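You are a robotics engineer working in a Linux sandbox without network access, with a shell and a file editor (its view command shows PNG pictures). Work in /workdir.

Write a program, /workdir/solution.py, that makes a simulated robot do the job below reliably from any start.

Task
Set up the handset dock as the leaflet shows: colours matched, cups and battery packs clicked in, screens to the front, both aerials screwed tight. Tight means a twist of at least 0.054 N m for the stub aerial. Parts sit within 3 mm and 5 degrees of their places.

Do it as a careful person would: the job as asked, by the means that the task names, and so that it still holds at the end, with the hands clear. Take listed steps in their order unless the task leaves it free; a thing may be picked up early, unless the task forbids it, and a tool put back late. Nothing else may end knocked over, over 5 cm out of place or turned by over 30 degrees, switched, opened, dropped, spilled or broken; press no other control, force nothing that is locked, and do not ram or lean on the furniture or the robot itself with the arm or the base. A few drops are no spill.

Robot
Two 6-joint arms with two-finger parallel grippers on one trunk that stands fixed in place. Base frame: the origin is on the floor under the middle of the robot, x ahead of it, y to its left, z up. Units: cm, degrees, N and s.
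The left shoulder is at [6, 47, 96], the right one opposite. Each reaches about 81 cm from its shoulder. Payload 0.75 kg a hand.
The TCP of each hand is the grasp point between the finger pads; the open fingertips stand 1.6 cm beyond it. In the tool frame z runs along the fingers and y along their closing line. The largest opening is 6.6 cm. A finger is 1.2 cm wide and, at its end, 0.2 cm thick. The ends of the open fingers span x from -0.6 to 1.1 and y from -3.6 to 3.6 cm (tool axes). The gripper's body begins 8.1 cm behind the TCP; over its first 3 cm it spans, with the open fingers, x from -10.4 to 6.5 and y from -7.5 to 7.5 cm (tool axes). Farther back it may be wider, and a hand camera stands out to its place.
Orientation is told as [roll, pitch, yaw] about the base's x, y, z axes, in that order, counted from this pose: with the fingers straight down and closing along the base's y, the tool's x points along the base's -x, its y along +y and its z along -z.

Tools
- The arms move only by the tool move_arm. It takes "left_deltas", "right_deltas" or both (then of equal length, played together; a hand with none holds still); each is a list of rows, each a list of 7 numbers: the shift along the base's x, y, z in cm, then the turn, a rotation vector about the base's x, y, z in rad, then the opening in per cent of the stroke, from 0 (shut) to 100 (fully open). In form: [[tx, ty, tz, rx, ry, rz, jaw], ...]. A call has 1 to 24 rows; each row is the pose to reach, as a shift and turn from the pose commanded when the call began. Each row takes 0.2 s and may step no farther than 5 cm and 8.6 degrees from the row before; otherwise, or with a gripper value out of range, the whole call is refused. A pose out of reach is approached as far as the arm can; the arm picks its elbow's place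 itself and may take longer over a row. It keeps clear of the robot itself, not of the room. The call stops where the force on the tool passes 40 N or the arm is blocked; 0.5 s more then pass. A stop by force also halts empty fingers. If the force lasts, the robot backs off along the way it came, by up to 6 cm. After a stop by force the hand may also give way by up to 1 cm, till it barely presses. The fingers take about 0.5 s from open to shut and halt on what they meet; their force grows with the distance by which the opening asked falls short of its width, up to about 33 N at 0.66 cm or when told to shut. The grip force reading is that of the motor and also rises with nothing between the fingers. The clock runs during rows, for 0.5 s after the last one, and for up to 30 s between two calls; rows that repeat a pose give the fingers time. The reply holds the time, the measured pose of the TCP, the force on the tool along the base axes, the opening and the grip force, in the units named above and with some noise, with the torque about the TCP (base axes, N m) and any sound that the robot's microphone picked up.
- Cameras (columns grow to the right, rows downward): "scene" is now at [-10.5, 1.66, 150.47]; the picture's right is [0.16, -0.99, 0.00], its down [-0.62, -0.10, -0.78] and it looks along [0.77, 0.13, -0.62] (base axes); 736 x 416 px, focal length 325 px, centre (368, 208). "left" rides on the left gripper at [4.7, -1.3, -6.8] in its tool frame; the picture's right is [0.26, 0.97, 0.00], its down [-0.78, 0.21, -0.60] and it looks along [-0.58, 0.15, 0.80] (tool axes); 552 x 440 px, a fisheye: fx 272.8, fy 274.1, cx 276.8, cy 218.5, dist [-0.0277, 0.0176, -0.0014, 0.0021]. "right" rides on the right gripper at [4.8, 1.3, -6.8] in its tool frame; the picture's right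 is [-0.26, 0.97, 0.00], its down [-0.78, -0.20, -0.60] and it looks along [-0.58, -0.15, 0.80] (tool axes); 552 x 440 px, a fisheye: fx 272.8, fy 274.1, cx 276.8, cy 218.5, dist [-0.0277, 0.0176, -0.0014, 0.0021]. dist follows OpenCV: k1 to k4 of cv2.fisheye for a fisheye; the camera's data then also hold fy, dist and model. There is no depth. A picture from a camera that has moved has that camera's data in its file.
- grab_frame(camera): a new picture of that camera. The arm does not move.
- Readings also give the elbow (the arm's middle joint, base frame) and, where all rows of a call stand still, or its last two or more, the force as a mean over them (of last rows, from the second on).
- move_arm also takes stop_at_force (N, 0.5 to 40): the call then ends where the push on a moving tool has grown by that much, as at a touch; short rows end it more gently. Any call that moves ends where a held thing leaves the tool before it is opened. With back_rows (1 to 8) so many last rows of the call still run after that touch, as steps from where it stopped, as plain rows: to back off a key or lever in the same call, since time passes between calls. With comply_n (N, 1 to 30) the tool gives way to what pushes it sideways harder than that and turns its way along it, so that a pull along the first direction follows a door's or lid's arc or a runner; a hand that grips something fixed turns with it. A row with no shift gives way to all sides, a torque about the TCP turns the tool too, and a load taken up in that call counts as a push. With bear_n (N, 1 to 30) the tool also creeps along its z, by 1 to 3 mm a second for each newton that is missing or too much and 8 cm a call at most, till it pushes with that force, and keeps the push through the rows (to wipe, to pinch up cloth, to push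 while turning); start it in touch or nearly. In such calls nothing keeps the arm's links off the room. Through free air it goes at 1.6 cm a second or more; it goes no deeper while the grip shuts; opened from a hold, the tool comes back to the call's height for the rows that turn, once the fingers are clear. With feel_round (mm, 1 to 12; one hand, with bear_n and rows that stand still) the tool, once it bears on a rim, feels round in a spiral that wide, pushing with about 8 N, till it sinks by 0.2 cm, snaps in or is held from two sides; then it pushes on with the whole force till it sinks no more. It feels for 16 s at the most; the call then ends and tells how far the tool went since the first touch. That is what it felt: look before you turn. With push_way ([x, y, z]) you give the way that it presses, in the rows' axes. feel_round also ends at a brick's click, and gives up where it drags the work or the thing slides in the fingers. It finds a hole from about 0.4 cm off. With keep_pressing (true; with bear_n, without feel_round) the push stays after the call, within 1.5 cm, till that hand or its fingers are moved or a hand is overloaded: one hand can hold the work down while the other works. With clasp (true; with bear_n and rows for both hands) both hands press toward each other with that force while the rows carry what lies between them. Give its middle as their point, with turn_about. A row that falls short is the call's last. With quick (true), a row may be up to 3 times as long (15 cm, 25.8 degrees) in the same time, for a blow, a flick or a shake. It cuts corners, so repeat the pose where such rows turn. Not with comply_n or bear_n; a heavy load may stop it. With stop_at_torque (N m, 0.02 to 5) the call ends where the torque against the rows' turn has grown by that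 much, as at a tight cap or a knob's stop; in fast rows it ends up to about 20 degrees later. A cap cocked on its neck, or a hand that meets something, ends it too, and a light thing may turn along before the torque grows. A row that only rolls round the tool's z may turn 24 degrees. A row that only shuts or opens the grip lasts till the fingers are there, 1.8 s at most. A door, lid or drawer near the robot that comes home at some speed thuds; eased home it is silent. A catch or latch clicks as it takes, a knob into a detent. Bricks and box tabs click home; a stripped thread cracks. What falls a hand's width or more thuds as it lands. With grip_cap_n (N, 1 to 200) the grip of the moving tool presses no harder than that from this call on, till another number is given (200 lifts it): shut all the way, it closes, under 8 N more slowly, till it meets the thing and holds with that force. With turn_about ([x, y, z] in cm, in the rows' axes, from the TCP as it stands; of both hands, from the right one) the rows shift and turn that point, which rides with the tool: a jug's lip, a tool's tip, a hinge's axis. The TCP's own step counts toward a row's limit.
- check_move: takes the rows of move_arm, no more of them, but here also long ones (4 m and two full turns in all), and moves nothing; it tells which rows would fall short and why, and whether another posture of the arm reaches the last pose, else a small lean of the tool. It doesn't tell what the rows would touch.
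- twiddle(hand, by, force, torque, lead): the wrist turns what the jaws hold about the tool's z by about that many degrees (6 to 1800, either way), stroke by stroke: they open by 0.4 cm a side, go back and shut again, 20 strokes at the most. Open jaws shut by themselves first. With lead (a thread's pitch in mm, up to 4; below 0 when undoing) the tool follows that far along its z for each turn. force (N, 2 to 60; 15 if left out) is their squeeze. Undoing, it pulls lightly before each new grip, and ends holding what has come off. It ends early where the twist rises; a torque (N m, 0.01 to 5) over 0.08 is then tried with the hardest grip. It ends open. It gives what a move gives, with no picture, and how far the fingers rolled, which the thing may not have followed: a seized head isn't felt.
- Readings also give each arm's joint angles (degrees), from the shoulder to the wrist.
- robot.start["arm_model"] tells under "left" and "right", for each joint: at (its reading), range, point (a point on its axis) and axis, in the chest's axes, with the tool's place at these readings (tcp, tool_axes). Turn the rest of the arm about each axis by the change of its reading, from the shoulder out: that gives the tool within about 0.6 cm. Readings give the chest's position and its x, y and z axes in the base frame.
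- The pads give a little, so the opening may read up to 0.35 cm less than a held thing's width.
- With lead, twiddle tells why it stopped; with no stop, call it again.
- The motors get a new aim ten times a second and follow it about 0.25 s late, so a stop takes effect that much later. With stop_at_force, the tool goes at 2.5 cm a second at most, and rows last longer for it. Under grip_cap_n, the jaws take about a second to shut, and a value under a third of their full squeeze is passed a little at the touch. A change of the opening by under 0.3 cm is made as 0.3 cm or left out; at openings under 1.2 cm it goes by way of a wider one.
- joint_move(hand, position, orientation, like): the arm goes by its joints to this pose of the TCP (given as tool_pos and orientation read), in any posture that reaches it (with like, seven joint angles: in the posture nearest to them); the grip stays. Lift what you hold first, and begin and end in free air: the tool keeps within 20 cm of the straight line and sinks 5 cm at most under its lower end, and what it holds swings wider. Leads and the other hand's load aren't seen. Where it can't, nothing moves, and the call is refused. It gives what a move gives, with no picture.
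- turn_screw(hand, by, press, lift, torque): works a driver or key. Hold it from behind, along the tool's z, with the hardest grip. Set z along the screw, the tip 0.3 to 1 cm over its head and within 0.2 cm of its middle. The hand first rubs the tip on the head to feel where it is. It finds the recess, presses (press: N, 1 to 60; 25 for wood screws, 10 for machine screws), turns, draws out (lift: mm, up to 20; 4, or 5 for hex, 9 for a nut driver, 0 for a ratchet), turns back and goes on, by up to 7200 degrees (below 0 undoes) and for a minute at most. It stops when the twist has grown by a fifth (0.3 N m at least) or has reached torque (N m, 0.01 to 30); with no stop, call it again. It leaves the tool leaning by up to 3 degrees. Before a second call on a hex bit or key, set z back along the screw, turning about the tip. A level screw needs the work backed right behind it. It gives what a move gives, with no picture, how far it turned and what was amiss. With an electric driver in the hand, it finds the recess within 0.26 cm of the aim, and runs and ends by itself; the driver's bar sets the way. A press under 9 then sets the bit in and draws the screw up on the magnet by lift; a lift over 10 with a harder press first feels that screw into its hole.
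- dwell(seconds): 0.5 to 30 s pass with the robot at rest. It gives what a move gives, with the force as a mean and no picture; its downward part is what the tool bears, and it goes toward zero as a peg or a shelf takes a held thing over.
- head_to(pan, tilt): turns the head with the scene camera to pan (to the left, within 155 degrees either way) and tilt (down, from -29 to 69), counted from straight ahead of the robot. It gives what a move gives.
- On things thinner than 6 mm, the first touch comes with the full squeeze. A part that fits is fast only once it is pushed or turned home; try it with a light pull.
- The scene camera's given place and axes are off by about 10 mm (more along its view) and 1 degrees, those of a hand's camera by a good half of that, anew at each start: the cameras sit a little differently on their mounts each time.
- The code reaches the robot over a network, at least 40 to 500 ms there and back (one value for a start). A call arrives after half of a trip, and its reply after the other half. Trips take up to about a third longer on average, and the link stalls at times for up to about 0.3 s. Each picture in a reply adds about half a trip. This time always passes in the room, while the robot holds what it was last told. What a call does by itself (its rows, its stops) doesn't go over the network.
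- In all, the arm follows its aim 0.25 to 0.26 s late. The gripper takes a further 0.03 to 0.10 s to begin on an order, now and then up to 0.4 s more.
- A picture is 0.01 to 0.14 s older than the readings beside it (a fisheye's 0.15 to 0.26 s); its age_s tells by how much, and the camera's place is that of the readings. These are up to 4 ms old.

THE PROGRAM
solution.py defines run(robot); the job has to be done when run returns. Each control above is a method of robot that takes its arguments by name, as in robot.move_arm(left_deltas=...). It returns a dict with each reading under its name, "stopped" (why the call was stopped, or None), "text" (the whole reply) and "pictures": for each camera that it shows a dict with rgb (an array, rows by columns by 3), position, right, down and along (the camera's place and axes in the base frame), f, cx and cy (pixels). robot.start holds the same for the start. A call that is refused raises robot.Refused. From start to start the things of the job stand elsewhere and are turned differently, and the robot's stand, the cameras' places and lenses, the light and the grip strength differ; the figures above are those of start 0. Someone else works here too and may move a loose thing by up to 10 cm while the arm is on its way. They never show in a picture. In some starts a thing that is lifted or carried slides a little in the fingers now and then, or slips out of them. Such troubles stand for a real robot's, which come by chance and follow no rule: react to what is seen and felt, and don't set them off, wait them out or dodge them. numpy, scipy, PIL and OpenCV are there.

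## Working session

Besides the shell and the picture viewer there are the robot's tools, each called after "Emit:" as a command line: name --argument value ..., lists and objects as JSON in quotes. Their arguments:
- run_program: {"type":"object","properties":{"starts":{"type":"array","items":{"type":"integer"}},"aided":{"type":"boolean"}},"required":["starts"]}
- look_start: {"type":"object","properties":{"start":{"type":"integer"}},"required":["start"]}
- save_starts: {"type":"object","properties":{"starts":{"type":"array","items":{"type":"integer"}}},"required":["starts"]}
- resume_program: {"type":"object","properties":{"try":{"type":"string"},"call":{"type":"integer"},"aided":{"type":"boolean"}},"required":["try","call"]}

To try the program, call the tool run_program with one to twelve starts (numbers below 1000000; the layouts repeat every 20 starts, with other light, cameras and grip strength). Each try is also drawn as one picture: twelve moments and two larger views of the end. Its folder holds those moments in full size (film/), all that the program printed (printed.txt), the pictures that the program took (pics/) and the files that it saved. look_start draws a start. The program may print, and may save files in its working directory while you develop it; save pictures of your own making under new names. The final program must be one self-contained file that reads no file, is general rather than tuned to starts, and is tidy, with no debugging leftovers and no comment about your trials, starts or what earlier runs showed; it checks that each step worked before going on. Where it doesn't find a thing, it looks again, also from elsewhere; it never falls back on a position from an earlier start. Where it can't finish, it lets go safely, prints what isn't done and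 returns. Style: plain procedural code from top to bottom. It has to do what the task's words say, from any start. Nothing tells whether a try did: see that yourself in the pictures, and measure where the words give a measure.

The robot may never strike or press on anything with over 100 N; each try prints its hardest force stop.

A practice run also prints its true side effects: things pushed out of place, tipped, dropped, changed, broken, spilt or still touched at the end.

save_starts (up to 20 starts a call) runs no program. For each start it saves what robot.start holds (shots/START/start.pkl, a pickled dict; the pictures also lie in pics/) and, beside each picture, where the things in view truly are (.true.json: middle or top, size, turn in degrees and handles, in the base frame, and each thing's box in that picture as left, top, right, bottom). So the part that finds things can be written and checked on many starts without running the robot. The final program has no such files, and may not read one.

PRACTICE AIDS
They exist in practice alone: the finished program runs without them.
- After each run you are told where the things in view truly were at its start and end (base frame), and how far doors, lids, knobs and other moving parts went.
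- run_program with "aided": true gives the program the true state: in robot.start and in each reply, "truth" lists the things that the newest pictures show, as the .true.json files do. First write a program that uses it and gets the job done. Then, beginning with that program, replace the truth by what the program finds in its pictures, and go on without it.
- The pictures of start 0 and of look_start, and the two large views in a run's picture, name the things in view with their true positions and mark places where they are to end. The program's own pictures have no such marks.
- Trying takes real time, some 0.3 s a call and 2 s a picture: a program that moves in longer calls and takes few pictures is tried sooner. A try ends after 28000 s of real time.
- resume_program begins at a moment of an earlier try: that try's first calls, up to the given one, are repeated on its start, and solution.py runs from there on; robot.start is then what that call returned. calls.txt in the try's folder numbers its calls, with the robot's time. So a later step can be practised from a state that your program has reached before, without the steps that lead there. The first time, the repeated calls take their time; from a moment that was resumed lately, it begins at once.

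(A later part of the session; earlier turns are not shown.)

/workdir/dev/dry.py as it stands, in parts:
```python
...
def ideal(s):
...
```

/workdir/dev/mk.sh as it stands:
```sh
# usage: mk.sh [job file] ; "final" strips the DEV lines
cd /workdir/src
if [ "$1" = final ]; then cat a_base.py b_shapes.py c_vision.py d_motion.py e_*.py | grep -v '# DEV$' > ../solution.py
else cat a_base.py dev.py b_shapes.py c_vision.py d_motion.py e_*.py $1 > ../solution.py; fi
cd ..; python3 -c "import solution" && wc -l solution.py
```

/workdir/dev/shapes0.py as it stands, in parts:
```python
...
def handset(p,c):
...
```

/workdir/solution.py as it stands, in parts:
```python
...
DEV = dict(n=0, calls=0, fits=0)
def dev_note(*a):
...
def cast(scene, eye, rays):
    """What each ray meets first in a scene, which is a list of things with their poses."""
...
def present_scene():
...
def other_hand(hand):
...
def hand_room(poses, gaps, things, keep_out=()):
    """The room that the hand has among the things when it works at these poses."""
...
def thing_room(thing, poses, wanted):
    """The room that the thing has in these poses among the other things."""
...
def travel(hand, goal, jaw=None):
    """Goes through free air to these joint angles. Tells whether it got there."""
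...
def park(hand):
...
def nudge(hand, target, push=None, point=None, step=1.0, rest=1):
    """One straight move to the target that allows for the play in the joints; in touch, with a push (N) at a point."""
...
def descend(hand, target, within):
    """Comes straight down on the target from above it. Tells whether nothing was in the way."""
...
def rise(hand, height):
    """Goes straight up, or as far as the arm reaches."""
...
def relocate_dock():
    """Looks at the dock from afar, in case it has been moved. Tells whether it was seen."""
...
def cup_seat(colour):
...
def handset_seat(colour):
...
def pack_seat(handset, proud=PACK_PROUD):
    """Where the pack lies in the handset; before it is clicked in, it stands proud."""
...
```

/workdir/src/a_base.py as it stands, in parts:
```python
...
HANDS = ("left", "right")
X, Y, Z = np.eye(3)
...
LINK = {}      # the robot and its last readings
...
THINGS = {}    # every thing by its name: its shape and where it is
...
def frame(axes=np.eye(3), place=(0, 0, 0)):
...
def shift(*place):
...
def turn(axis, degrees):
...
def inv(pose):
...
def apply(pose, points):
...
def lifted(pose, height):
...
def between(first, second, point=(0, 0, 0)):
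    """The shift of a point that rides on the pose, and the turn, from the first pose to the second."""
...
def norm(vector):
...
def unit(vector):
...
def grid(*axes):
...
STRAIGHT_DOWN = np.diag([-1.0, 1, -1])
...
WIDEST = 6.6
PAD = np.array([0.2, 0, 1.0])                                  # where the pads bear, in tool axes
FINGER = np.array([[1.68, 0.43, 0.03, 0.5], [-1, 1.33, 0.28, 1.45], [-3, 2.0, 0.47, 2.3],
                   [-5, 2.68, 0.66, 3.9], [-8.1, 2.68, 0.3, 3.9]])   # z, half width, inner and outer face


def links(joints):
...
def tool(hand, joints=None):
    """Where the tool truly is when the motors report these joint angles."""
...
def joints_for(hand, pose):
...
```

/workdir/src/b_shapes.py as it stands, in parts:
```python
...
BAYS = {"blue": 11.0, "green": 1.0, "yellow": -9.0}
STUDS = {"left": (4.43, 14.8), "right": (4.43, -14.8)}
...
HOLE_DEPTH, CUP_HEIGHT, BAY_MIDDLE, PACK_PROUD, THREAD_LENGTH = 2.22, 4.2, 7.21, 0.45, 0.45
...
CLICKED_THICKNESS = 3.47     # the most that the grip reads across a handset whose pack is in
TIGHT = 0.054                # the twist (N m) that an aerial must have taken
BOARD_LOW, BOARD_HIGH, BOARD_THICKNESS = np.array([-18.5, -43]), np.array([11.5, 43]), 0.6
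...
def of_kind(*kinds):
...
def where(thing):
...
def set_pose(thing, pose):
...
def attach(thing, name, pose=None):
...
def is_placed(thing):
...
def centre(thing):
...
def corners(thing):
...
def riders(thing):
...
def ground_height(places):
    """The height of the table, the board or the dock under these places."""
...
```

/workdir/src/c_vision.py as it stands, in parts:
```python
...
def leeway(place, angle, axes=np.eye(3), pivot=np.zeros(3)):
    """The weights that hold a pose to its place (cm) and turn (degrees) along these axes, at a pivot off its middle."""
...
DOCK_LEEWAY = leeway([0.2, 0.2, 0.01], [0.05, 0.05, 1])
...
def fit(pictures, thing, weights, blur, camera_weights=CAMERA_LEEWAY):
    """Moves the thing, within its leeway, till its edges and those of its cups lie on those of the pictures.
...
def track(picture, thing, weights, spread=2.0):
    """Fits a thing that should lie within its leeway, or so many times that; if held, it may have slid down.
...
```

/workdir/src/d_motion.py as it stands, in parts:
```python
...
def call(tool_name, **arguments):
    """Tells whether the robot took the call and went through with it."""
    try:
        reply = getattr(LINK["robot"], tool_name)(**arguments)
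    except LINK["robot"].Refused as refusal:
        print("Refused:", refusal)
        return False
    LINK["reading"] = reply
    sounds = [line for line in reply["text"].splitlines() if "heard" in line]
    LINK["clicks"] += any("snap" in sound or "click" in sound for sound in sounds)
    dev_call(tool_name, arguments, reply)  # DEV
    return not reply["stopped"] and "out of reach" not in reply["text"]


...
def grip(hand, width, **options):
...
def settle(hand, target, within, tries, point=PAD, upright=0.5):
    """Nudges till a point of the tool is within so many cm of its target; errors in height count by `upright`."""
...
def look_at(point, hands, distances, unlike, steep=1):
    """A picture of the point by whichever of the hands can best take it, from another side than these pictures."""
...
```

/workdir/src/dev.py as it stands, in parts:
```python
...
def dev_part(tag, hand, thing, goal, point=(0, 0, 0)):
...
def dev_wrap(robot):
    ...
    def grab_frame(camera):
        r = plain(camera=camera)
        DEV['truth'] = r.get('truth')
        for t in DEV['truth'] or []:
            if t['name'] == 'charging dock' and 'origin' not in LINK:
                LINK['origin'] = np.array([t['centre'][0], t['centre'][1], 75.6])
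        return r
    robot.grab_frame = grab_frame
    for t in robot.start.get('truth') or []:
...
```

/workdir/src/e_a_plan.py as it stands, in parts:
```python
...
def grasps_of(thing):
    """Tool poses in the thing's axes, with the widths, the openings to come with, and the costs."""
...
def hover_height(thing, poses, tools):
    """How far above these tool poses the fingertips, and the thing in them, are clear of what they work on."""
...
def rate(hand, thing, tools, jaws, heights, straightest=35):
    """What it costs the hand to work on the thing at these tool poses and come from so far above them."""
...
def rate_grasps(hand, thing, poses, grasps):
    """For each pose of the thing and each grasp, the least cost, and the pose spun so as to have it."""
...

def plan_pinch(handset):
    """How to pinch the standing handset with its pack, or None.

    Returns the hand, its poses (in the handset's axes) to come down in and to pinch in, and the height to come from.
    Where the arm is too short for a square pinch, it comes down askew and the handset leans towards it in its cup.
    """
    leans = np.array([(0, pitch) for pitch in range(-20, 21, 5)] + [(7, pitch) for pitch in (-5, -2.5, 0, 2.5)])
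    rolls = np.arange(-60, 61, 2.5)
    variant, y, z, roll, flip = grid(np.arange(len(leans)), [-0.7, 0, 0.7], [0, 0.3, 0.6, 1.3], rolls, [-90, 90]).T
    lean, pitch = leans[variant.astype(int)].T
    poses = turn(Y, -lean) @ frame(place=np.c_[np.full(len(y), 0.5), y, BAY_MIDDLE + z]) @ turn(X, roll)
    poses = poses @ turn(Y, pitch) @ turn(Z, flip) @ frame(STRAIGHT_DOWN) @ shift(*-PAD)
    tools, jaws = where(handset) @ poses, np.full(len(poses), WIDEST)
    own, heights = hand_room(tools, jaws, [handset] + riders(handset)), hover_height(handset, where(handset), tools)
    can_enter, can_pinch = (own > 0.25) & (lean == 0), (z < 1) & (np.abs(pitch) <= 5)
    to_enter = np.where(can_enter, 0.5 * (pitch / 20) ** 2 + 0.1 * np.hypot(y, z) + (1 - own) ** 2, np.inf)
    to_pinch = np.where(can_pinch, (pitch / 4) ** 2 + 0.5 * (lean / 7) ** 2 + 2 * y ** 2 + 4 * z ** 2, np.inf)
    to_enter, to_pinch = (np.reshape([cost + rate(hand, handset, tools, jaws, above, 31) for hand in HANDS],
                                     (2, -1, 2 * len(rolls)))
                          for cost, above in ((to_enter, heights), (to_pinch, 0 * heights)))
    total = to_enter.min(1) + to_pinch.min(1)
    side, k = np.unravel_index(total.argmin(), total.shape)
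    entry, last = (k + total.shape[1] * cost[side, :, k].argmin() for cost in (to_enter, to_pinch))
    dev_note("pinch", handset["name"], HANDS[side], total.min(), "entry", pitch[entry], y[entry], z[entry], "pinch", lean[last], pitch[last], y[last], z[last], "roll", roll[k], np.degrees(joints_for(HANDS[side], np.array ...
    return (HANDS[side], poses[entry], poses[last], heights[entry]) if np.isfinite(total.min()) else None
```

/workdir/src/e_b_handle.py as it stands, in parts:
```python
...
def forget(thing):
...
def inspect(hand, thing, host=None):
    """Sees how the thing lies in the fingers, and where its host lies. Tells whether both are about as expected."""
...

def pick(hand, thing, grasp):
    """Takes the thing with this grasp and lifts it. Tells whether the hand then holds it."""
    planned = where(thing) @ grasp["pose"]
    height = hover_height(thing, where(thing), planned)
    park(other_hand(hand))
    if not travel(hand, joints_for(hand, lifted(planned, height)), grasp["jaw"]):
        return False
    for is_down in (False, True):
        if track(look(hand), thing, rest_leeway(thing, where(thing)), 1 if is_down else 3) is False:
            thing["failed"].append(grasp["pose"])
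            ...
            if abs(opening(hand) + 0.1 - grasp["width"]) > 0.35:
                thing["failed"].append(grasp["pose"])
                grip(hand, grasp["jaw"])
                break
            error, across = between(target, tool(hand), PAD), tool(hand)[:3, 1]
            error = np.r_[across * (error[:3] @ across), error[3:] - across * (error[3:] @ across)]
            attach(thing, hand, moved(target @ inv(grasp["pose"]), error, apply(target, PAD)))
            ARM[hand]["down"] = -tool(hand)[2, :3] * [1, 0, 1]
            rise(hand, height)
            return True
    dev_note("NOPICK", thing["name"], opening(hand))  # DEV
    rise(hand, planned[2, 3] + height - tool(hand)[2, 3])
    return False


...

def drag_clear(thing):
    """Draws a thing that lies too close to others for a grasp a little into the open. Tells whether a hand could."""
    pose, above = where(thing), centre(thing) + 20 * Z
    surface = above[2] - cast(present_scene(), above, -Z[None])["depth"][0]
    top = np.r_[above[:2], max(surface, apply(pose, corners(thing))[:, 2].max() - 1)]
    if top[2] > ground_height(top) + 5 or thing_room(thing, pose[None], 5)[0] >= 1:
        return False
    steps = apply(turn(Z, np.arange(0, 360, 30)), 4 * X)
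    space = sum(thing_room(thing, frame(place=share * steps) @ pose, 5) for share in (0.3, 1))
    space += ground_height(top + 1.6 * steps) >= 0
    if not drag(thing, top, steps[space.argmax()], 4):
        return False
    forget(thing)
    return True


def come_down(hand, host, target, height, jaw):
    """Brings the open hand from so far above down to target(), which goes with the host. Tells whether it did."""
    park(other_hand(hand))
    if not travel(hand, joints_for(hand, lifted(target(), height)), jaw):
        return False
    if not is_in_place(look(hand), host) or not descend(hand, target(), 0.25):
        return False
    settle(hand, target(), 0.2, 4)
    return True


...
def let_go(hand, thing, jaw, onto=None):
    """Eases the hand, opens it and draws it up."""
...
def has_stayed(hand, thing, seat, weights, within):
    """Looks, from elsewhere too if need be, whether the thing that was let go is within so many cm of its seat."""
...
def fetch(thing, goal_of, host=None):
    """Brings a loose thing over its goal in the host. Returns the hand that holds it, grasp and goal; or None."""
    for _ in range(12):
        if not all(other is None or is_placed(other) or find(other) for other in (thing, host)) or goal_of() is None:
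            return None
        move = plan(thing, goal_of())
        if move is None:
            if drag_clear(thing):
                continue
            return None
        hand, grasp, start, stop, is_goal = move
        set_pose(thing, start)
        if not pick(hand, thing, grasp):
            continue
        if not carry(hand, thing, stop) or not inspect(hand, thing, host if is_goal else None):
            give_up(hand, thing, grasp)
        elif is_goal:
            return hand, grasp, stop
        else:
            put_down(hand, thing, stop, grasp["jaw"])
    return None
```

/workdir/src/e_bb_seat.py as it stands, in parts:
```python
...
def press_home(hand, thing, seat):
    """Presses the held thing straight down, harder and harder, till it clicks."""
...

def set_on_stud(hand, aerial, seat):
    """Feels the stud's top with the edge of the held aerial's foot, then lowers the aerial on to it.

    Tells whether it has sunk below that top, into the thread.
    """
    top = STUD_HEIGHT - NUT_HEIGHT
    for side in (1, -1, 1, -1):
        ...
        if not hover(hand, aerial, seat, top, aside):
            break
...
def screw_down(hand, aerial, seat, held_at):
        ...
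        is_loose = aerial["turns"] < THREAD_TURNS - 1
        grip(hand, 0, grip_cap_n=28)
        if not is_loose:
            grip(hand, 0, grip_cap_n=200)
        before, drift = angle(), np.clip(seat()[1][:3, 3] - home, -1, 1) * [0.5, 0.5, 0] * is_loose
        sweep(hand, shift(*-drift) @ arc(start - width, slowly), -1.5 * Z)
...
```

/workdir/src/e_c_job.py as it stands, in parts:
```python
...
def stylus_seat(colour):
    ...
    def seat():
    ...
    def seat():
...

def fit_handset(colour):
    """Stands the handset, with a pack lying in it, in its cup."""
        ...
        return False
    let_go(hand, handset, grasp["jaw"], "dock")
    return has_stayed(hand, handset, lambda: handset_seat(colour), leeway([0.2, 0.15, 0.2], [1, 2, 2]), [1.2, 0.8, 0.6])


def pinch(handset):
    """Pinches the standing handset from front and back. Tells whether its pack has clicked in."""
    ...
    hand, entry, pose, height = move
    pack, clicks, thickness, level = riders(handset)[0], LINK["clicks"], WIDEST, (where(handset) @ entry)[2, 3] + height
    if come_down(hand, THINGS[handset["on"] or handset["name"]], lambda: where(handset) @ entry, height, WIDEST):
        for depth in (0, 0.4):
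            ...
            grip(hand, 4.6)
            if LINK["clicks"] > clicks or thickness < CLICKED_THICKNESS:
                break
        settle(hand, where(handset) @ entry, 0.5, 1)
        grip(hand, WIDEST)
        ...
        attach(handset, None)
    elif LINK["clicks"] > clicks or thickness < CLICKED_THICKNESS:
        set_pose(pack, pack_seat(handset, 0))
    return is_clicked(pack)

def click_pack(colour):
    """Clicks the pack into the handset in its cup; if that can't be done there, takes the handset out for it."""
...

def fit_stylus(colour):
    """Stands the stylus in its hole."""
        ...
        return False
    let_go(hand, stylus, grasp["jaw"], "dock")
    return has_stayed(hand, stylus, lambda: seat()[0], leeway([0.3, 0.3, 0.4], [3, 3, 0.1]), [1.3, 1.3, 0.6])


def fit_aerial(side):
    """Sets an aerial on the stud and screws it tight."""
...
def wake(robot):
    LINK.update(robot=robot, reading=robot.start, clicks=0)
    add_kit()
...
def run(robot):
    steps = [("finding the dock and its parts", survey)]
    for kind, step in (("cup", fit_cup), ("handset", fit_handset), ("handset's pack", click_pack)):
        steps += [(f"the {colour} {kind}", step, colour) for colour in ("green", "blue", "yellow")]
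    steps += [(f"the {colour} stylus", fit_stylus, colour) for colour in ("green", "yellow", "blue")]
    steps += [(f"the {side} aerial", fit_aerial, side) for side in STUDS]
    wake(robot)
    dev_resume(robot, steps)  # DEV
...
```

```bash
cd /workdir && cp keep/src_b032/e_b_handle.py src/e_b_handle.py && python3 - <<'E'
p='src/e_b_handle.py'; s=open(p).read()
a=s.index('def drag_clear(thing):'); b=s.index('def come_down(')
s=s[:a]+'''def shove(thing, tools, step, press=0):
    """Moves the thing by the step with shut fingertips, which start in one of these poses and press down so hard (N).

    Tells whether a hand could try it.
    """
    shut = np.zeros(len(tools))
    heights = np.max([hover_height(other, where(other), tools) for other in [thing] + riders(thing)], 0)
    costs = np.array([sum(rate(hand, thing, some, shut, heights) for some in (tools, shift(*step) @ tools))
                      for hand in HANDS])
    if not np.isfinite(costs).any():
        return False
    side, k = np.unravel_index(costs.argmin(), costs.shape)
    hand, target, push = HANDS[side], tools[k], -press * Z
    dev_note("SHOVE", thing["name"], hand, apply(target, FINGERTIP), step, costs.min(), "z", target[:3, 2], "x", target[:3, 0])  # DEV
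    park(other_hand(hand))
    if travel(hand, joints_for(hand, lifted(target, heights[k])), 0) and descend(hand, target, 0.2):
        for way in [*np.linspace(0, step, 2 + int(norm(step))), step]:
            if not nudge(hand, shift(*way) @ target, push, step=0.3):
                break
            push = np.clip(push + between(tool(hand), shift(*way) @ target)[:3] * [2, 2, 0], -15, 15)
            dev_note("     shoved", way, between(shift(*way) @ target, tool(hand)), push, LINK["reading"][hand + "_contact_force"])  # DEV
        nudge(hand, shift(*-0.5 * unit(step)) @ tool(hand), push=np.zeros(3))
    rise(hand, target[2, 3] + heights[k] - tool(hand)[2, 3])
    return True


def drag_clear(thing):
    """Draws a thing that lies too close to others for a grasp a little into the open. Tells whether it was tried."""
    pose, above = where(thing), centre(thing) + 20 * Z
    surface = above[2] - cast(present_scene(), above, -Z[None])["depth"][0]
    top = np.r_[above[:2], max(surface, apply(pose, corners(thing))[:, 2].max() - 1)]
    if top[2] > ground_height(top) + 5 or thing_room(thing, pose[None], 5)[0] >= 1:
        return False
    steps = apply(turn(Z, np.arange(0, 360, 30)), 4 * X)
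    space = sum(thing_room(thing, frame(place=share * steps) @ pose, 5) for share in (0.3, 1))
    space += ground_height(top + 1.6 * steps) >= 0
    if not shove(thing, shift(*top) @ fingertip_poses([0, 20]), steps[space.argmax()], 4):
        return False
    forget(thing)
    return True


def slide_dock(goal):
    """Pushes the dock along its length, by one end, to about this pose. Tells whether it got there."""
    dock = THINGS["dock"]
    for _ in range(6):
        way = between(np.eye(4), inv(where(dock)) @ goal)
        if abs(way[1]) < 1:
            return True
        length = way[1] / np.ceil(abs(way[1]) / 7)
        ahead, offsets = np.sign(length) * where(dock)[:3, 1], np.arange(-4, 4.1, 0.5)
        for x in offsets[np.argsort(np.abs(offsets - DOCK_STEERING * (way[5] - way[0] / way[1] / 4) / length))]:
            tools = shift(*-(dock["half"][1] + 1.2) * ahead) @ where(dock) @ shift(x, 0, 1.3)
            tools = tools @ fingertip_poses([15, 25, 35, 45])
            shut = np.zeros(len(tools))
            is_clear = np.minimum(hand_room(tools, shut, [dock]),
                                  hand_room(shift(*1.5 * ahead) @ tools, shut, riders(dock))) > 0.8
            if shove(dock, tools[is_clear], (abs(length) + 1.2) * ahead):
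                set_pose(dock, shift(*abs(length) * ahead) @ where(dock))
                break
        if not relocate_dock():
            break
    return False


'''+s[b:]
open(p,'w').write(s)

p='src/e_a_plan.py'; s=open(p).read()
a=s.index('def plan_pinch(handset):')
s=s[:a]+'''def fingertip_poses(leans):
    """Tool poses that have the fingertips at the origin and lean every way by these angles (degrees)."""
    lean, heading, spin = grid(leans, np.arange(0, 360, 30), np.arange(0, 360, 15)).T
    return turn(Z, heading) @ turn(Y, lean) @ turn(Z, spin) @ frame(STRAIGHT_DOWN) @ shift(*-FINGERTIP)


def plan_pinch(handset, most=6):
    """How to pinch the standing handset with its pack, at no more than this cost, or None.

    Returns the hand, its poses (in the handset's axes) to come down in and to pinch in, and the height to come from.
    The pinch is nearly square, since a handset that is made to lean would lever its cup out of the dock.
    """
    rolls = np.arange(-60, 61, 2.5)
    pitch, y, z, roll, flip = grid(np.arange(-20, 21, 5), [-0.7, 0, 0.7], [0, 0.3, 0.6, 1.3], rolls, [-90, 90]).T
    poses = frame(place=np.c_[np.full(len(y), 0.5), y, BAY_MIDDLE + z]) @ turn(X, roll)
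    poses = poses @ turn(Y, pitch) @ turn(Z, flip) @ frame(STRAIGHT_DOWN) @ shift(*-PAD)
    tools, jaws = where(handset) @ poses, np.full(len(poses), WIDEST)
    own, heights = hand_room(tools, jaws, [handset] + riders(handset)), hover_height(handset, where(handset), tools)
    to_enter = np.where(own > 0.25, 0.5 * (pitch / 20) ** 2 + 0.1 * np.hypot(y, z) + (1 - own) ** 2, np.inf)
    to_pinch = np.where((z < 1) & (np.abs(pitch) <= 5), (pitch / 4) ** 2 + 2 * y ** 2 + 4 * z ** 2, np.inf)
    to_enter, to_pinch = (np.reshape([cost + rate(hand, handset, tools, jaws, above, 31) for hand in HANDS],
                                     (2, -1, 2 * len(rolls)))
                          for cost, above in ((to_enter, heights), (to_pinch, 0 * heights)))
    total = to_enter.min(1) + to_pinch.min(1)
    side, k = np.unravel_index(total.argmin(), total.shape)
    entry, last = (k + total.shape[1] * cost[side, :, k].argmin() for cost in (to_enter, to_pinch))
    dev_note("pinch", handset["name"], HANDS[side], total.min(), "entry", pitch[entry], y[entry], z[entry], "pinch", pitch[last], y[last], z[last], "roll", roll[k], np.degrees(joints_for(HANDS[side], np.array([lifted(tools[entry], heights[entry]), tools[entry], tools[last]]))[:, 2]).round())  # DEV
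    return (HANDS[side], poses[entry], poses[last], heights[entry]) if total.min() <= most else None
'''
open(p,'w').write(s)

p='src/a_base.py'; s=open(p).read()
s=s.replace('''inner and outer face
''','''inner and outer face
FINGERTIP = np.array([PAD[0], 0, FINGER[0, 0]])
''')
open(p,'w').write(s)
p='src/b_shapes.py'; s=open(p).read()
s=s.replace('''TIGHT = 0.054 ''','''DOCK_STEERING = 450          # cm pushed times cm off the middle of its end, for each rad that the dock turns
TIGHT = 0.054 ''')
open(p,'w').write(s)
E
sh dev/mk.sh; cat > dev/dry4.py <<'E'
from dry import *
import solution as S
S.park=lambda h:None; S.travel=lambda *a:False; S.rise=lambda *a:None; S.relocate_dock=lambda:True; S.tool=lambda h:np.eye(4)
for s in map(int,sys.argv[1:]):
    d=ideal(s)
    for c,n in zip(BAYS,'123'):
        attach(THINGS[c+' cup'],'dock',cup_seat(c));attach(THINGS[c+' handset'],'dock',handset_seat(c));attach(THINGS['pack '+n],c+' handset',pack_seat(THINGS[c+' handset'],.45))
    print(s, d[:2], [centre(t) for t in of_kind('aerial') if is_placed(t)])
    open('log.txt','w')
    S.slide_dock(shift(0,14-d[1],0)); S.slide_dock(np.eye(4))
    print(open('log.txt').read())
E
cd dev; python3 dry4.py 0 7 9 11 14
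```

```text
2385 solution.py
0 [56.5, 1.0] [array([ -3. , -22.5,   4.6]), array([ -3. , -38.5,   4.6])]
[0 0s cpu1] SHOVE dock right [ -1.5 -17.7   1.3] [0.  7.7 0. ] 1.57 z [ 0.22  0.13 -0.97] x [-0.27  0.96  0.07]
[0 0s cpu1] SHOVE dock right [  0.  -11.2   1.3] [0.  7.7 0. ] 0.7 z [ 0.29  0.5  -0.82] x [-0.73  0.67  0.15]
[0 0s cpu1] SHOVE dock left [ 0.  30.7  1.3] [-0.  -7.7 -0. ] 0.03 z [ 0.21 -0.37 -0.91] x [-0.83  0.43 -0.37]
[0 0s cpu1] SHOVE dock left [ 0.  24.2  1.3] [-0.  -7.7 -0. ] 0.03 z [ 0.21 -0.37 -0.91] x [-0.83  0.43 -0.37]

7 [56.5, 1.0] [array([ -3. , -22.5,   4.6]), array([ -3. , -38.5,   4.6])]
[0 0s cpu2] SHOVE dock right [ -1.5 -17.7   1.3] [0.  7.7 0. ] 1.57 z [ 0.22  0.13 -0.97] x [-0.27  0.96  0.07]
[0 0s cpu2] SHOVE dock right [  0.  -11.2   1.3] [0.  7.7 0. ] 0.7 z [ 0.29  0.5  -0.82] x [-0.73  0.67  0.15]
[0 0s cpu2] SHOVE dock left [ 0.  30.7  1.3] [-0.  -7.7 -0. ] 0.03 z [ 0.21 -0.37 -0.91] x [-0.83  0.43 -0.37]
[0 0s cpu2] SHOVE dock left [ 0.  24.2  1.3] [-0.  -7.7 -0. ] 0.03 z [ 0.21 -0.37 -0.91] x [-0.83  0.43 -0.37]

9 [56.5, 1.0] [array([ -3. , -22.5,   4.6]), array([ -3. , -38.5,   4.6])]
[0 0s cpu3] SHOVE dock right [ -1.5 -17.7   1.3] [0.  7.7 0. ] 1.57 z [ 0.22  0.13 -0.97] x [-0.27  0.96  0.07]
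[0 0s cpu3] SHOVE dock right [  0.  -11.2   1.3] [0.  7.7 0. ] 0.7 z [ 0.29  0.5  -0.82] x [-0.73  0.67  0.15]
[0 0s cpu3] SHOVE dock left [ 0.  30.7  1.3] [-0.  -7.7 -0. ] 0.03 z [ 0.21 -0.37 -0.91] x [-0.83  0.43 -0.37]
[0 0s cpu3] SHOVE dock left [ 0.  24.2  1.3] [-0.  -7.7 -0. ] 0.03 z [ 0.21 -0.37 -0.91] x [-0.83  0.43 -0.37]

11 [56.5, -4.0] [array([ -3. , -22.5,   4.6]), array([ -3. , -38.5,   4.6])]
[0 0s cpu3] SHOVE dock right [  0.  -17.7   1.3] [0.  7.2 0. ] 1.44 z [ 0.    0.26 -0.97] x [0.71 0.68 0.18]
[0 0s cpu3] SHOVE dock right [  0.  -11.7   1.3] [0.  7.2 0. ] 0.04 z [ 0.21  0.37 -0.91] x [ 0.52 -0.83 -0.21]
[0 0s cpu3] SHOVE dock right [ 0.  -5.7  1.3] [0.  7.2 0. ] 0.19 z [ 0.29  0.5  -0.82] x [-0.94  0.3  -0.15]
[0 0s cpu3] SHOVE dock left [ 0.  35.7  1.3] [-0.  -7.2 -0. ] 0.03 z [ 0.21 -0.37 -0.91] x [-0.83  0.43 -0.37]
[0 0s cpu3] SHOVE dock left [ 0.  29.7  1.3] [-0.  -7.2 -0. ] 0.03 z [ 0.21 -0.37 -0.91] x [-0.83  0.43 -0.37]
[0 0s cpu3] SHOVE dock left [ 0.  23.7  1.3] [-0.  -7.2 -0. ] 0.03 z [ 0.21 -0.37 -0.91] x [-0.83  0.43 -0.37]

14 [56.5, -4.0] [array([ -3. , -22.5,   4.6]), array([ -3. , -38.5,   4.6])]
[0 0s cpu4] SHOVE dock right [  0.  -17.7   1.3] [0.  7.2 0. ] 1.44 z [ 0.    0.26 -0.97] x [0.71 0.68 0.18]
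[0 0s cpu4] SHOVE dock right [  0.  -11.7   1.3] [0.  7.2 0. ] 0.04 z [ 0.21  0.37 -0.91] x [ 0.52 -0.83 -0.21]
[0 0s cpu4] SHOVE dock right [ 0.  -5.7  1.3] [0.  7.2 0. ] 0.19 z [ 0.29  0.5  -0.82] x [-0.94  0.3  -0.15]
[0 0s cpu4] SHOVE dock left [ 0.  35.7  1.3] [-0.  -7.2 -0. ] 0.03 z [ 0.21 -0.37 -0.91] x [-0.83  0.43 -0.37]
[0 0s cpu4] SHOVE dock left [ 0.  29.7  1.3] [-0.  -7.2 -0. ] 0.03 z [ 0.21 -0.37 -0.91] x [-0.83  0.43 -0.37]
[0 0s cpu4] SHOVE dock left [ 0.  23.7  1.3] [-0.  -7.2 -0. ] 0.03 z [ 0.21 -0.37 -0.91] x [-0.83  0.43 -0.37]
```

```bash
cd /workdir && python3 - <<'E'
def sub(p, *pairs):
    s=open(p).read()
    for a,b in pairs:
        assert s.count(a)==1, (p, a, s.count(a))
        s=s.replace(a,b)
    open(p,'w').write(s)

sub('src/e_b_handle.py',
('''def pick(hand, thing, grasp):
    """Takes the thing with this grasp and lifts it. Tells whether the hand then holds it."""''',
'''def take(hand, thing, grasp):
    """Grips the thing with this grasp. Tells whether the hand then holds it."""'''),
('''            rise(hand, height)
            return True
''','''            return True
'''),
('''def shove(thing, tools, step, press=0):
    """Moves the thing by the step with shut fingertips, which start in one of these poses and press down so hard (N).

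    Tells whether a hand could try it.
    """
''','''def take_in_place(thing):
    """Grips a thing high up as it stands on the dock. Returns the hand that holds it and the grasp; or None."""
    grasps = grasps_of(thing)
    costs, spun = (np.concatenate(column)
                   for column in zip(*[rate_grasps(hand, thing, where(thing)[None], grasps) for hand in HANDS]))
    costs += grasps["cost"] - 0.1 * apply(grasps["pose"], PAD)[:, 2]
    if not np.isfinite(costs).any():
        return None
    side, k = np.unravel_index(costs.argmin(), costs.shape)
    hand, grasp = HANDS[side], {key: value[k] for key, value in grasps.items()}
    set_pose(thing, spun[side, k])
    dev_note("INPLACE", thing["name"], hand, costs.min(), apply(grasp["pose"], PAD), (where(thing) @ grasp["pose"])[:3, :3].T.ravel())  # DEV
    return (hand, grasp) if take(hand, thing, grasp) else None


def shove(thing, tools, costs, step, press=0):
    """Moves the thing by the step with shut fingertips that press down so hard (N). Tells whether a hand could try.

    They start in one of these tool poses, which come at these costs.
    """
'''),
('''    costs = np.array([sum(rate(hand, thing, some, shut, heights) for some in (tools, shift(*step) @ tools))
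                      for hand in HANDS])
''','''    costs = np.array([costs + sum(rate(hand, thing, some, shut, heights) for some in (tools, shift(*step) @ tools))
                      for hand in HANDS])
'''),
('''fingertip_poses([0, 20]), steps''','''fingertip_poses([0, 20]), 0, steps'''),
('''        ahead, offsets = np.sign(length) * where(dock)[:3, 1], np.arange(-4, 4.1, 0.5)
        for x in offsets[np.argsort(np.abs(offsets - DOCK_STEERING * (way[5] - way[0] / way[1] / 4) / length))]:
            tools = shift(*-(dock["half"][1] + 1.2) * ahead) @ where(dock) @ shift(x, 0, 1.3)
            tools = tools @ fingertip_poses([15, 25, 35, 45])
            shut = np.zeros(len(tools))
            is_clear = np.minimum(hand_room(tools, shut, [dock]),
                                  hand_room(shift(*1.5 * ahead) @ tools, shut, riders(dock))) > 0.8
            if shove(dock, tools[is_clear], (abs(length) + 1.2) * ahead):
                set_pose(dock, shift(*abs(length) * ahead) @ where(dock))
                break
        if not relocate_dock():
''','''        ahead = np.sign(length) * where(dock)[:3, 1]
        spots = grid(np.arange(-4, 5), [-np.sign(length) * (dock["half"][1] + 1.2)], [1.3])
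        poses = (frame(place=spots)[:, None] @ fingertip_poses([15, 25, 35, 45])).reshape(-1, 4, 4)
        tools, shut = where(dock) @ poses, np.zeros(len(poses))
        own = np.minimum(hand_room(tools, shut, [dock]), hand_room(shift(*1.5 * ahead) @ tools, shut, riders(dock)))
        veer = np.degrees(apply(poses, FINGERTIP)[:, 0] * length / DOCK_STEERING - way[5])
        costs = np.where(own > 0.5, 2 * (1 - own) ** 2 + 0.1 * np.abs(veer), np.inf)
        if not shove(dock, tools, costs, (abs(length) + 1.2) * ahead):
            break
        set_pose(dock, shift(*abs(length) * ahead) @ where(dock))
        if not relocate_dock():
'''),
('''        if not pick(hand, thing, grasp):
            continue
''','''        if not take(hand, thing, grasp):
            continue
        rise(hand, hover_height(thing, where(thing), tool(hand)))
'''))

sub('src/d_motion.py',
('''for sound in sounds)
''','''for sound in sounds)
    LINK["pops"] += any("pop" in sound for sound in sounds)
'''))

sub('src/e_bb_seat.py',
('''        grip(hand, 0, grip_cap_n=28)
        if not is_loose:
            grip(hand, 0, grip_cap_n=200)
''','''        grip(hand, 0, grip_cap_n=28 if is_loose else 200)
'''),
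('''def set_on_stud(''','''def stand_upright(hand, stylus, seat, jaw):
    """Brings the pads right over the hole that the stylus is in and lets go, so that it stays upright on its tip."""
    upright = seat @ turn(Z, np.degrees(between(seat, where(stylus))[5]))
    settle(hand, lifted(upright, where(stylus)[2, 3] - seat[2, 3] + 0.1) @ inv(stylus["at"]), 0.06, 8, upright=0.4)
    dev_part("UPRIGHT", hand, stylus, seat, apply(inv(stylus["at"]), PAD) * Z)  # DEV
    let_go(hand, stylus, jaw, "dock")


def set_on_stud('''))

sub('src/e_c_job.py',
('''    pack, clicks, thickness, level = riders(handset)[0], LINK["clicks"], WIDEST, (where(handset) @ entry)[2, 3] + height
''','''    pack, clicks, level = riders(handset)[0], LINK["clicks"], (where(handset) @ entry)[2, 3] + height
    thickness, is_in = WIDEST, False
'''),
('''            if LINK["clicks"] > clicks or thickness < CLICKED_THICKNESS:
                break
''','''            is_in = thickness < CLICKED_THICKNESS + 0.15 * (LINK["clicks"] > clicks)
            if is_in:
                break
'''),
('''    elif LINK["clicks"] > clicks or thickness < CLICKED_THICKNESS:
''','''    elif is_in:
'''),
('''def click_pack(colour):''','''def bring_within_reach(handset):
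    """If no hand can pinch the handset well where it stands, slides the dock along till one can."""
    dock = THINGS["dock"]
    start = where(dock)
    for length in sorted(range(-24, 25, 2), key=abs):
        way = start @ frame(place=np.linspace(0, length * Y, 9))
        if not length or (thing_room(dock, way, 2).min() >= 1 and abs(way[-1, 1, 3]) + dock["half"][1] < BOARD_HIGH[1]):
            set_pose(dock, way[-1])
            move = plan_pinch(handset, 1 if length else 3)
            set_pose(dock, start)
            if move is not None:
                if length:
                    dock.setdefault("home", start)
                    slide_dock(way[-1])
                return


def put_dock_back():
    return slide_dock(THINGS["dock"].get("home", where(THINGS["dock"])))


def click_pack(colour):'''),
('''            return False
        if not (pinch(handset) or''','''            return False
        bring_within_reach(handset)
        if not (pinch(handset) or'''),
('''def fit_stylus(colour):''','''def press_cup_again(colour):
    """If a cup has been heard to pop out, presses this one home by way of its handset."""
    handset = THINGS[colour + " handset"]
    if handset["on"] != "dock" and not click_pack(colour):
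        return False
    if not LINK["pops"]:
        return True
    held = take_in_place(handset)
    if held is None:
        return False
    hand, grasp = held
    has_clicked = press_home(hand, handset, lambda: (handset_seat(colour), handset_seat(colour)))
    LINK["pops"] -= has_clicked
    return leave_handset(hand, colour, grasp["jaw"])


def fit_stylus(colour):'''),
('''def fit_handset(colour):''','''def leave_handset(hand, colour, jaw):
    """Lets go of the handset in its cup. Tells whether it has stayed there."""
    handset = THINGS[colour + " handset"]
    let_go(hand, handset, jaw, "dock")
    return has_stayed(hand, handset, lambda: handset_seat(colour), leeway([0.2, 0.15, 0.2], [1, 2, 2]), [1.2, 0.8, 0.6])


def fit_handset(colour):'''),
('''    let_go(hand, handset, grasp["jaw"], "dock")
    return has_stayed(hand, handset, lambda: handset_seat(colour), leeway([0.2, 0.15, 0.2], [1, 2, 2]), [1.2, 0.8, 0.6])
''','''    return leave_handset(hand, colour, grasp["jaw"])
'''),
('''    let_go(hand, stylus, grasp["jaw"], "dock")
''','''    stand_upright(hand, stylus, stylus_seat(colour), grasp["jaw"])
'''),
('''def fit_aerial(side):''','''def lean_of(colour):
    """Sees from two sides how far (degrees) the stylus leans in its hole; if it isn't there, it counts as lost."""
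    stylus, pictures, views = THINGS[colour + " stylus"], [], []
    weights = leeway([0.08, 0.08, 0.1], [4, 4, 0.1], pivot=-3.7 * Z)
    for _ in range(5):
        for picture in look_at(centre(stylus), HANDS, (17, 24), pictures, steep=0):
            pictures.append(picture)
            if track(picture, THINGS["dock"], DOCK_LEEWAY) and track(picture, stylus, weights, 1):
                views.append(picture)
        if len(views) == 2:
            fit(views, stylus, weights, 3)
            dev_note("LEAN", colour, np.degrees((inv(stylus_seat(colour)) @ where(stylus))[:2, 2]), np.degrees(np.arccos(where(stylus)[2, 2])), [unit(p["pose"][:3, 3] - centre(stylus)) for p in views], DEV.get("styli"))  # DEV
            return np.degrees(np.arcsin(norm(where(stylus)[:2, 2])))
    forget(stylus)
    return np.inf


def right_stylus(colour):
    """Sees to it that the stylus stands in its hole and doesn't lean there, as the hole would let it."""
    stylus = THINGS[colour + " stylus"]
    for allowed in (2, 2, 3, 4.5):
        if stylus["on"] != "dock" and not fit_stylus(colour):
            return False
        if lean_of(colour) < allowed:
            return True
        held = take_in_place(stylus) if is_placed(stylus) else None
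        if held is not None:
            inspect(held[0], stylus, THINGS["dock"])
            stand_upright(held[0], stylus, stylus_seat(colour), held[1]["jaw"])
    return False


def fit_aerial(side):'''),
('''clicks=0)''','''clicks=0, pops=0)'''),
('''    for kind, step in (("cup", fit_cup), ("handset", fit_handset), ("handset's pack", click_pack)):
        steps += [(f"the {colour} {kind}", step, colour) for colour in ("green", "blue", "yellow")]
    steps += [(f"the {colour} stylus", fit_stylus, colour) for colour in ("green", "yellow", "blue")]
    steps += [(f"the {side} aerial", fit_aerial, side) for side in STUDS]
''','''    steps += [(f"the {colour} cup", fit_cup, colour) for colour in ("green", "blue", "yellow")]
    steps += [(f"the {colour} handset", fit_handset, colour) for colour in ("green", "blue", "yellow")]
    steps += [(f"the {colour} handset's pack", click_pack, colour) for colour in ("blue", "yellow", "green")]
    steps += [("putting the dock back", put_dock_back)]
    steps += [(f"checking the {colour} cup", press_cup_again, colour) for colour in ("green", "blue", "yellow")]
    steps += [(f"the {colour} stylus", right_stylus, colour) for colour in ("green", "yellow", "blue")]
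    steps += [(f"the {side} aerial", fit_aerial, side) for side in STUDS]
    steps += [(f"checking the {colour} stylus", right_stylus, colour) for colour in ("yellow", "green", "blue")]
'''))

sub('src/dev.py',
('''        DEV['truth'] = r.get('truth')
''','''        DEV['truth'] = r.get('truth')
        now = dict(DEV.get('styli', {}), **{t['name'][0]: t['tilt'] for t in DEV['truth'] or [] if 'stylus' in t['name'] and abs(t['centre'][2] - 81.3) < 0.06})
        if now != DEV.get('styli', {}):
            dev_note('   STYLI', now)
        DEV['styli'] = now
'''))
E
sh dev/mk.sh; cd dev; time python3 dry4.py 0 11
```

```text
2493 solution.py
0 [56.5, 1.0] [array([ -3. , -22.5,   4.6]), array([ -3. , -38.5,   4.6])]
[0 0s cpu1] SHOVE dock right [ -4.  -17.7   1.3] [0.  7.7 0. ] 0.61 z [ 0.22  0.13 -0.97] x [-0.27  0.96  0.07]
[0 0s cpu2] SHOVE dock right [  1.  -11.2   1.3] [0.  7.7 0. ] 0.35 z [ 0.29  0.5  -0.82] x [ 0.55 -0.79 -0.29]
[0 0s cpu2] SHOVE dock left [ 0.  30.7  1.3] [-0.  -7.7 -0. ] 0.03 z [ 0.21 -0.37 -0.91] x [-0.83  0.43 -0.37]
[0 0s cpu3] SHOVE dock left [ 0.  24.2  1.3] [-0.  -7.7 -0. ] 0.03 z [ 0.21 -0.37 -0.91] x [-0.83  0.43 -0.37]

11 [56.5, -4.0] [array([ -3. , -22.5,   4.6]), array([ -3. , -38.5,   4.6])]
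[0 0s cpu4] SHOVE dock right [ -4.  -17.7   1.3] [0.  7.2 0. ] 0.66 z [ 0.22  0.13 -0.97] x [-0.27  0.96  0.07]
[0 0s cpu4] SHOVE dock right [  0.  -11.7   1.3] [0.  7.2 0. ] 0.04 z [ 0.21  0.37 -0.91] x [ 0.52 -0.83 -0.21]
[0 0s cpu5] SHOVE dock right [ 0.  -5.7  1.3] [0.  7.2 0. ] 0.19 z [ 0.29  0.5  -0.82] x [-0.94  0.3  -0.15]
[0 0s cpu5] SHOVE dock left [ 0.  35.7  1.3] [-0.  -7.2 -0. ] 0.03 z [ 0.21 -0.37 -0.91] x [-0.83  0.43 -0.37]
[0 0s cpu6] SHOVE dock left [ 0.  29.7  1.3] [-0.  -7.2 -0. ] 0.03 z [ 0.21 -0.37 -0.91] x [-0.83  0.43 -0.37]
[0 0s cpu7] SHOVE dock left [ 0.  23.7  1.3] [-0.  -7.2 -0. ] 0.03 z [ 0.21 -0.37 -0.91] x [-0.83  0.43 -0.37]

real	0m6.413s
user	0m6.143s
sys	0m0.446s
```

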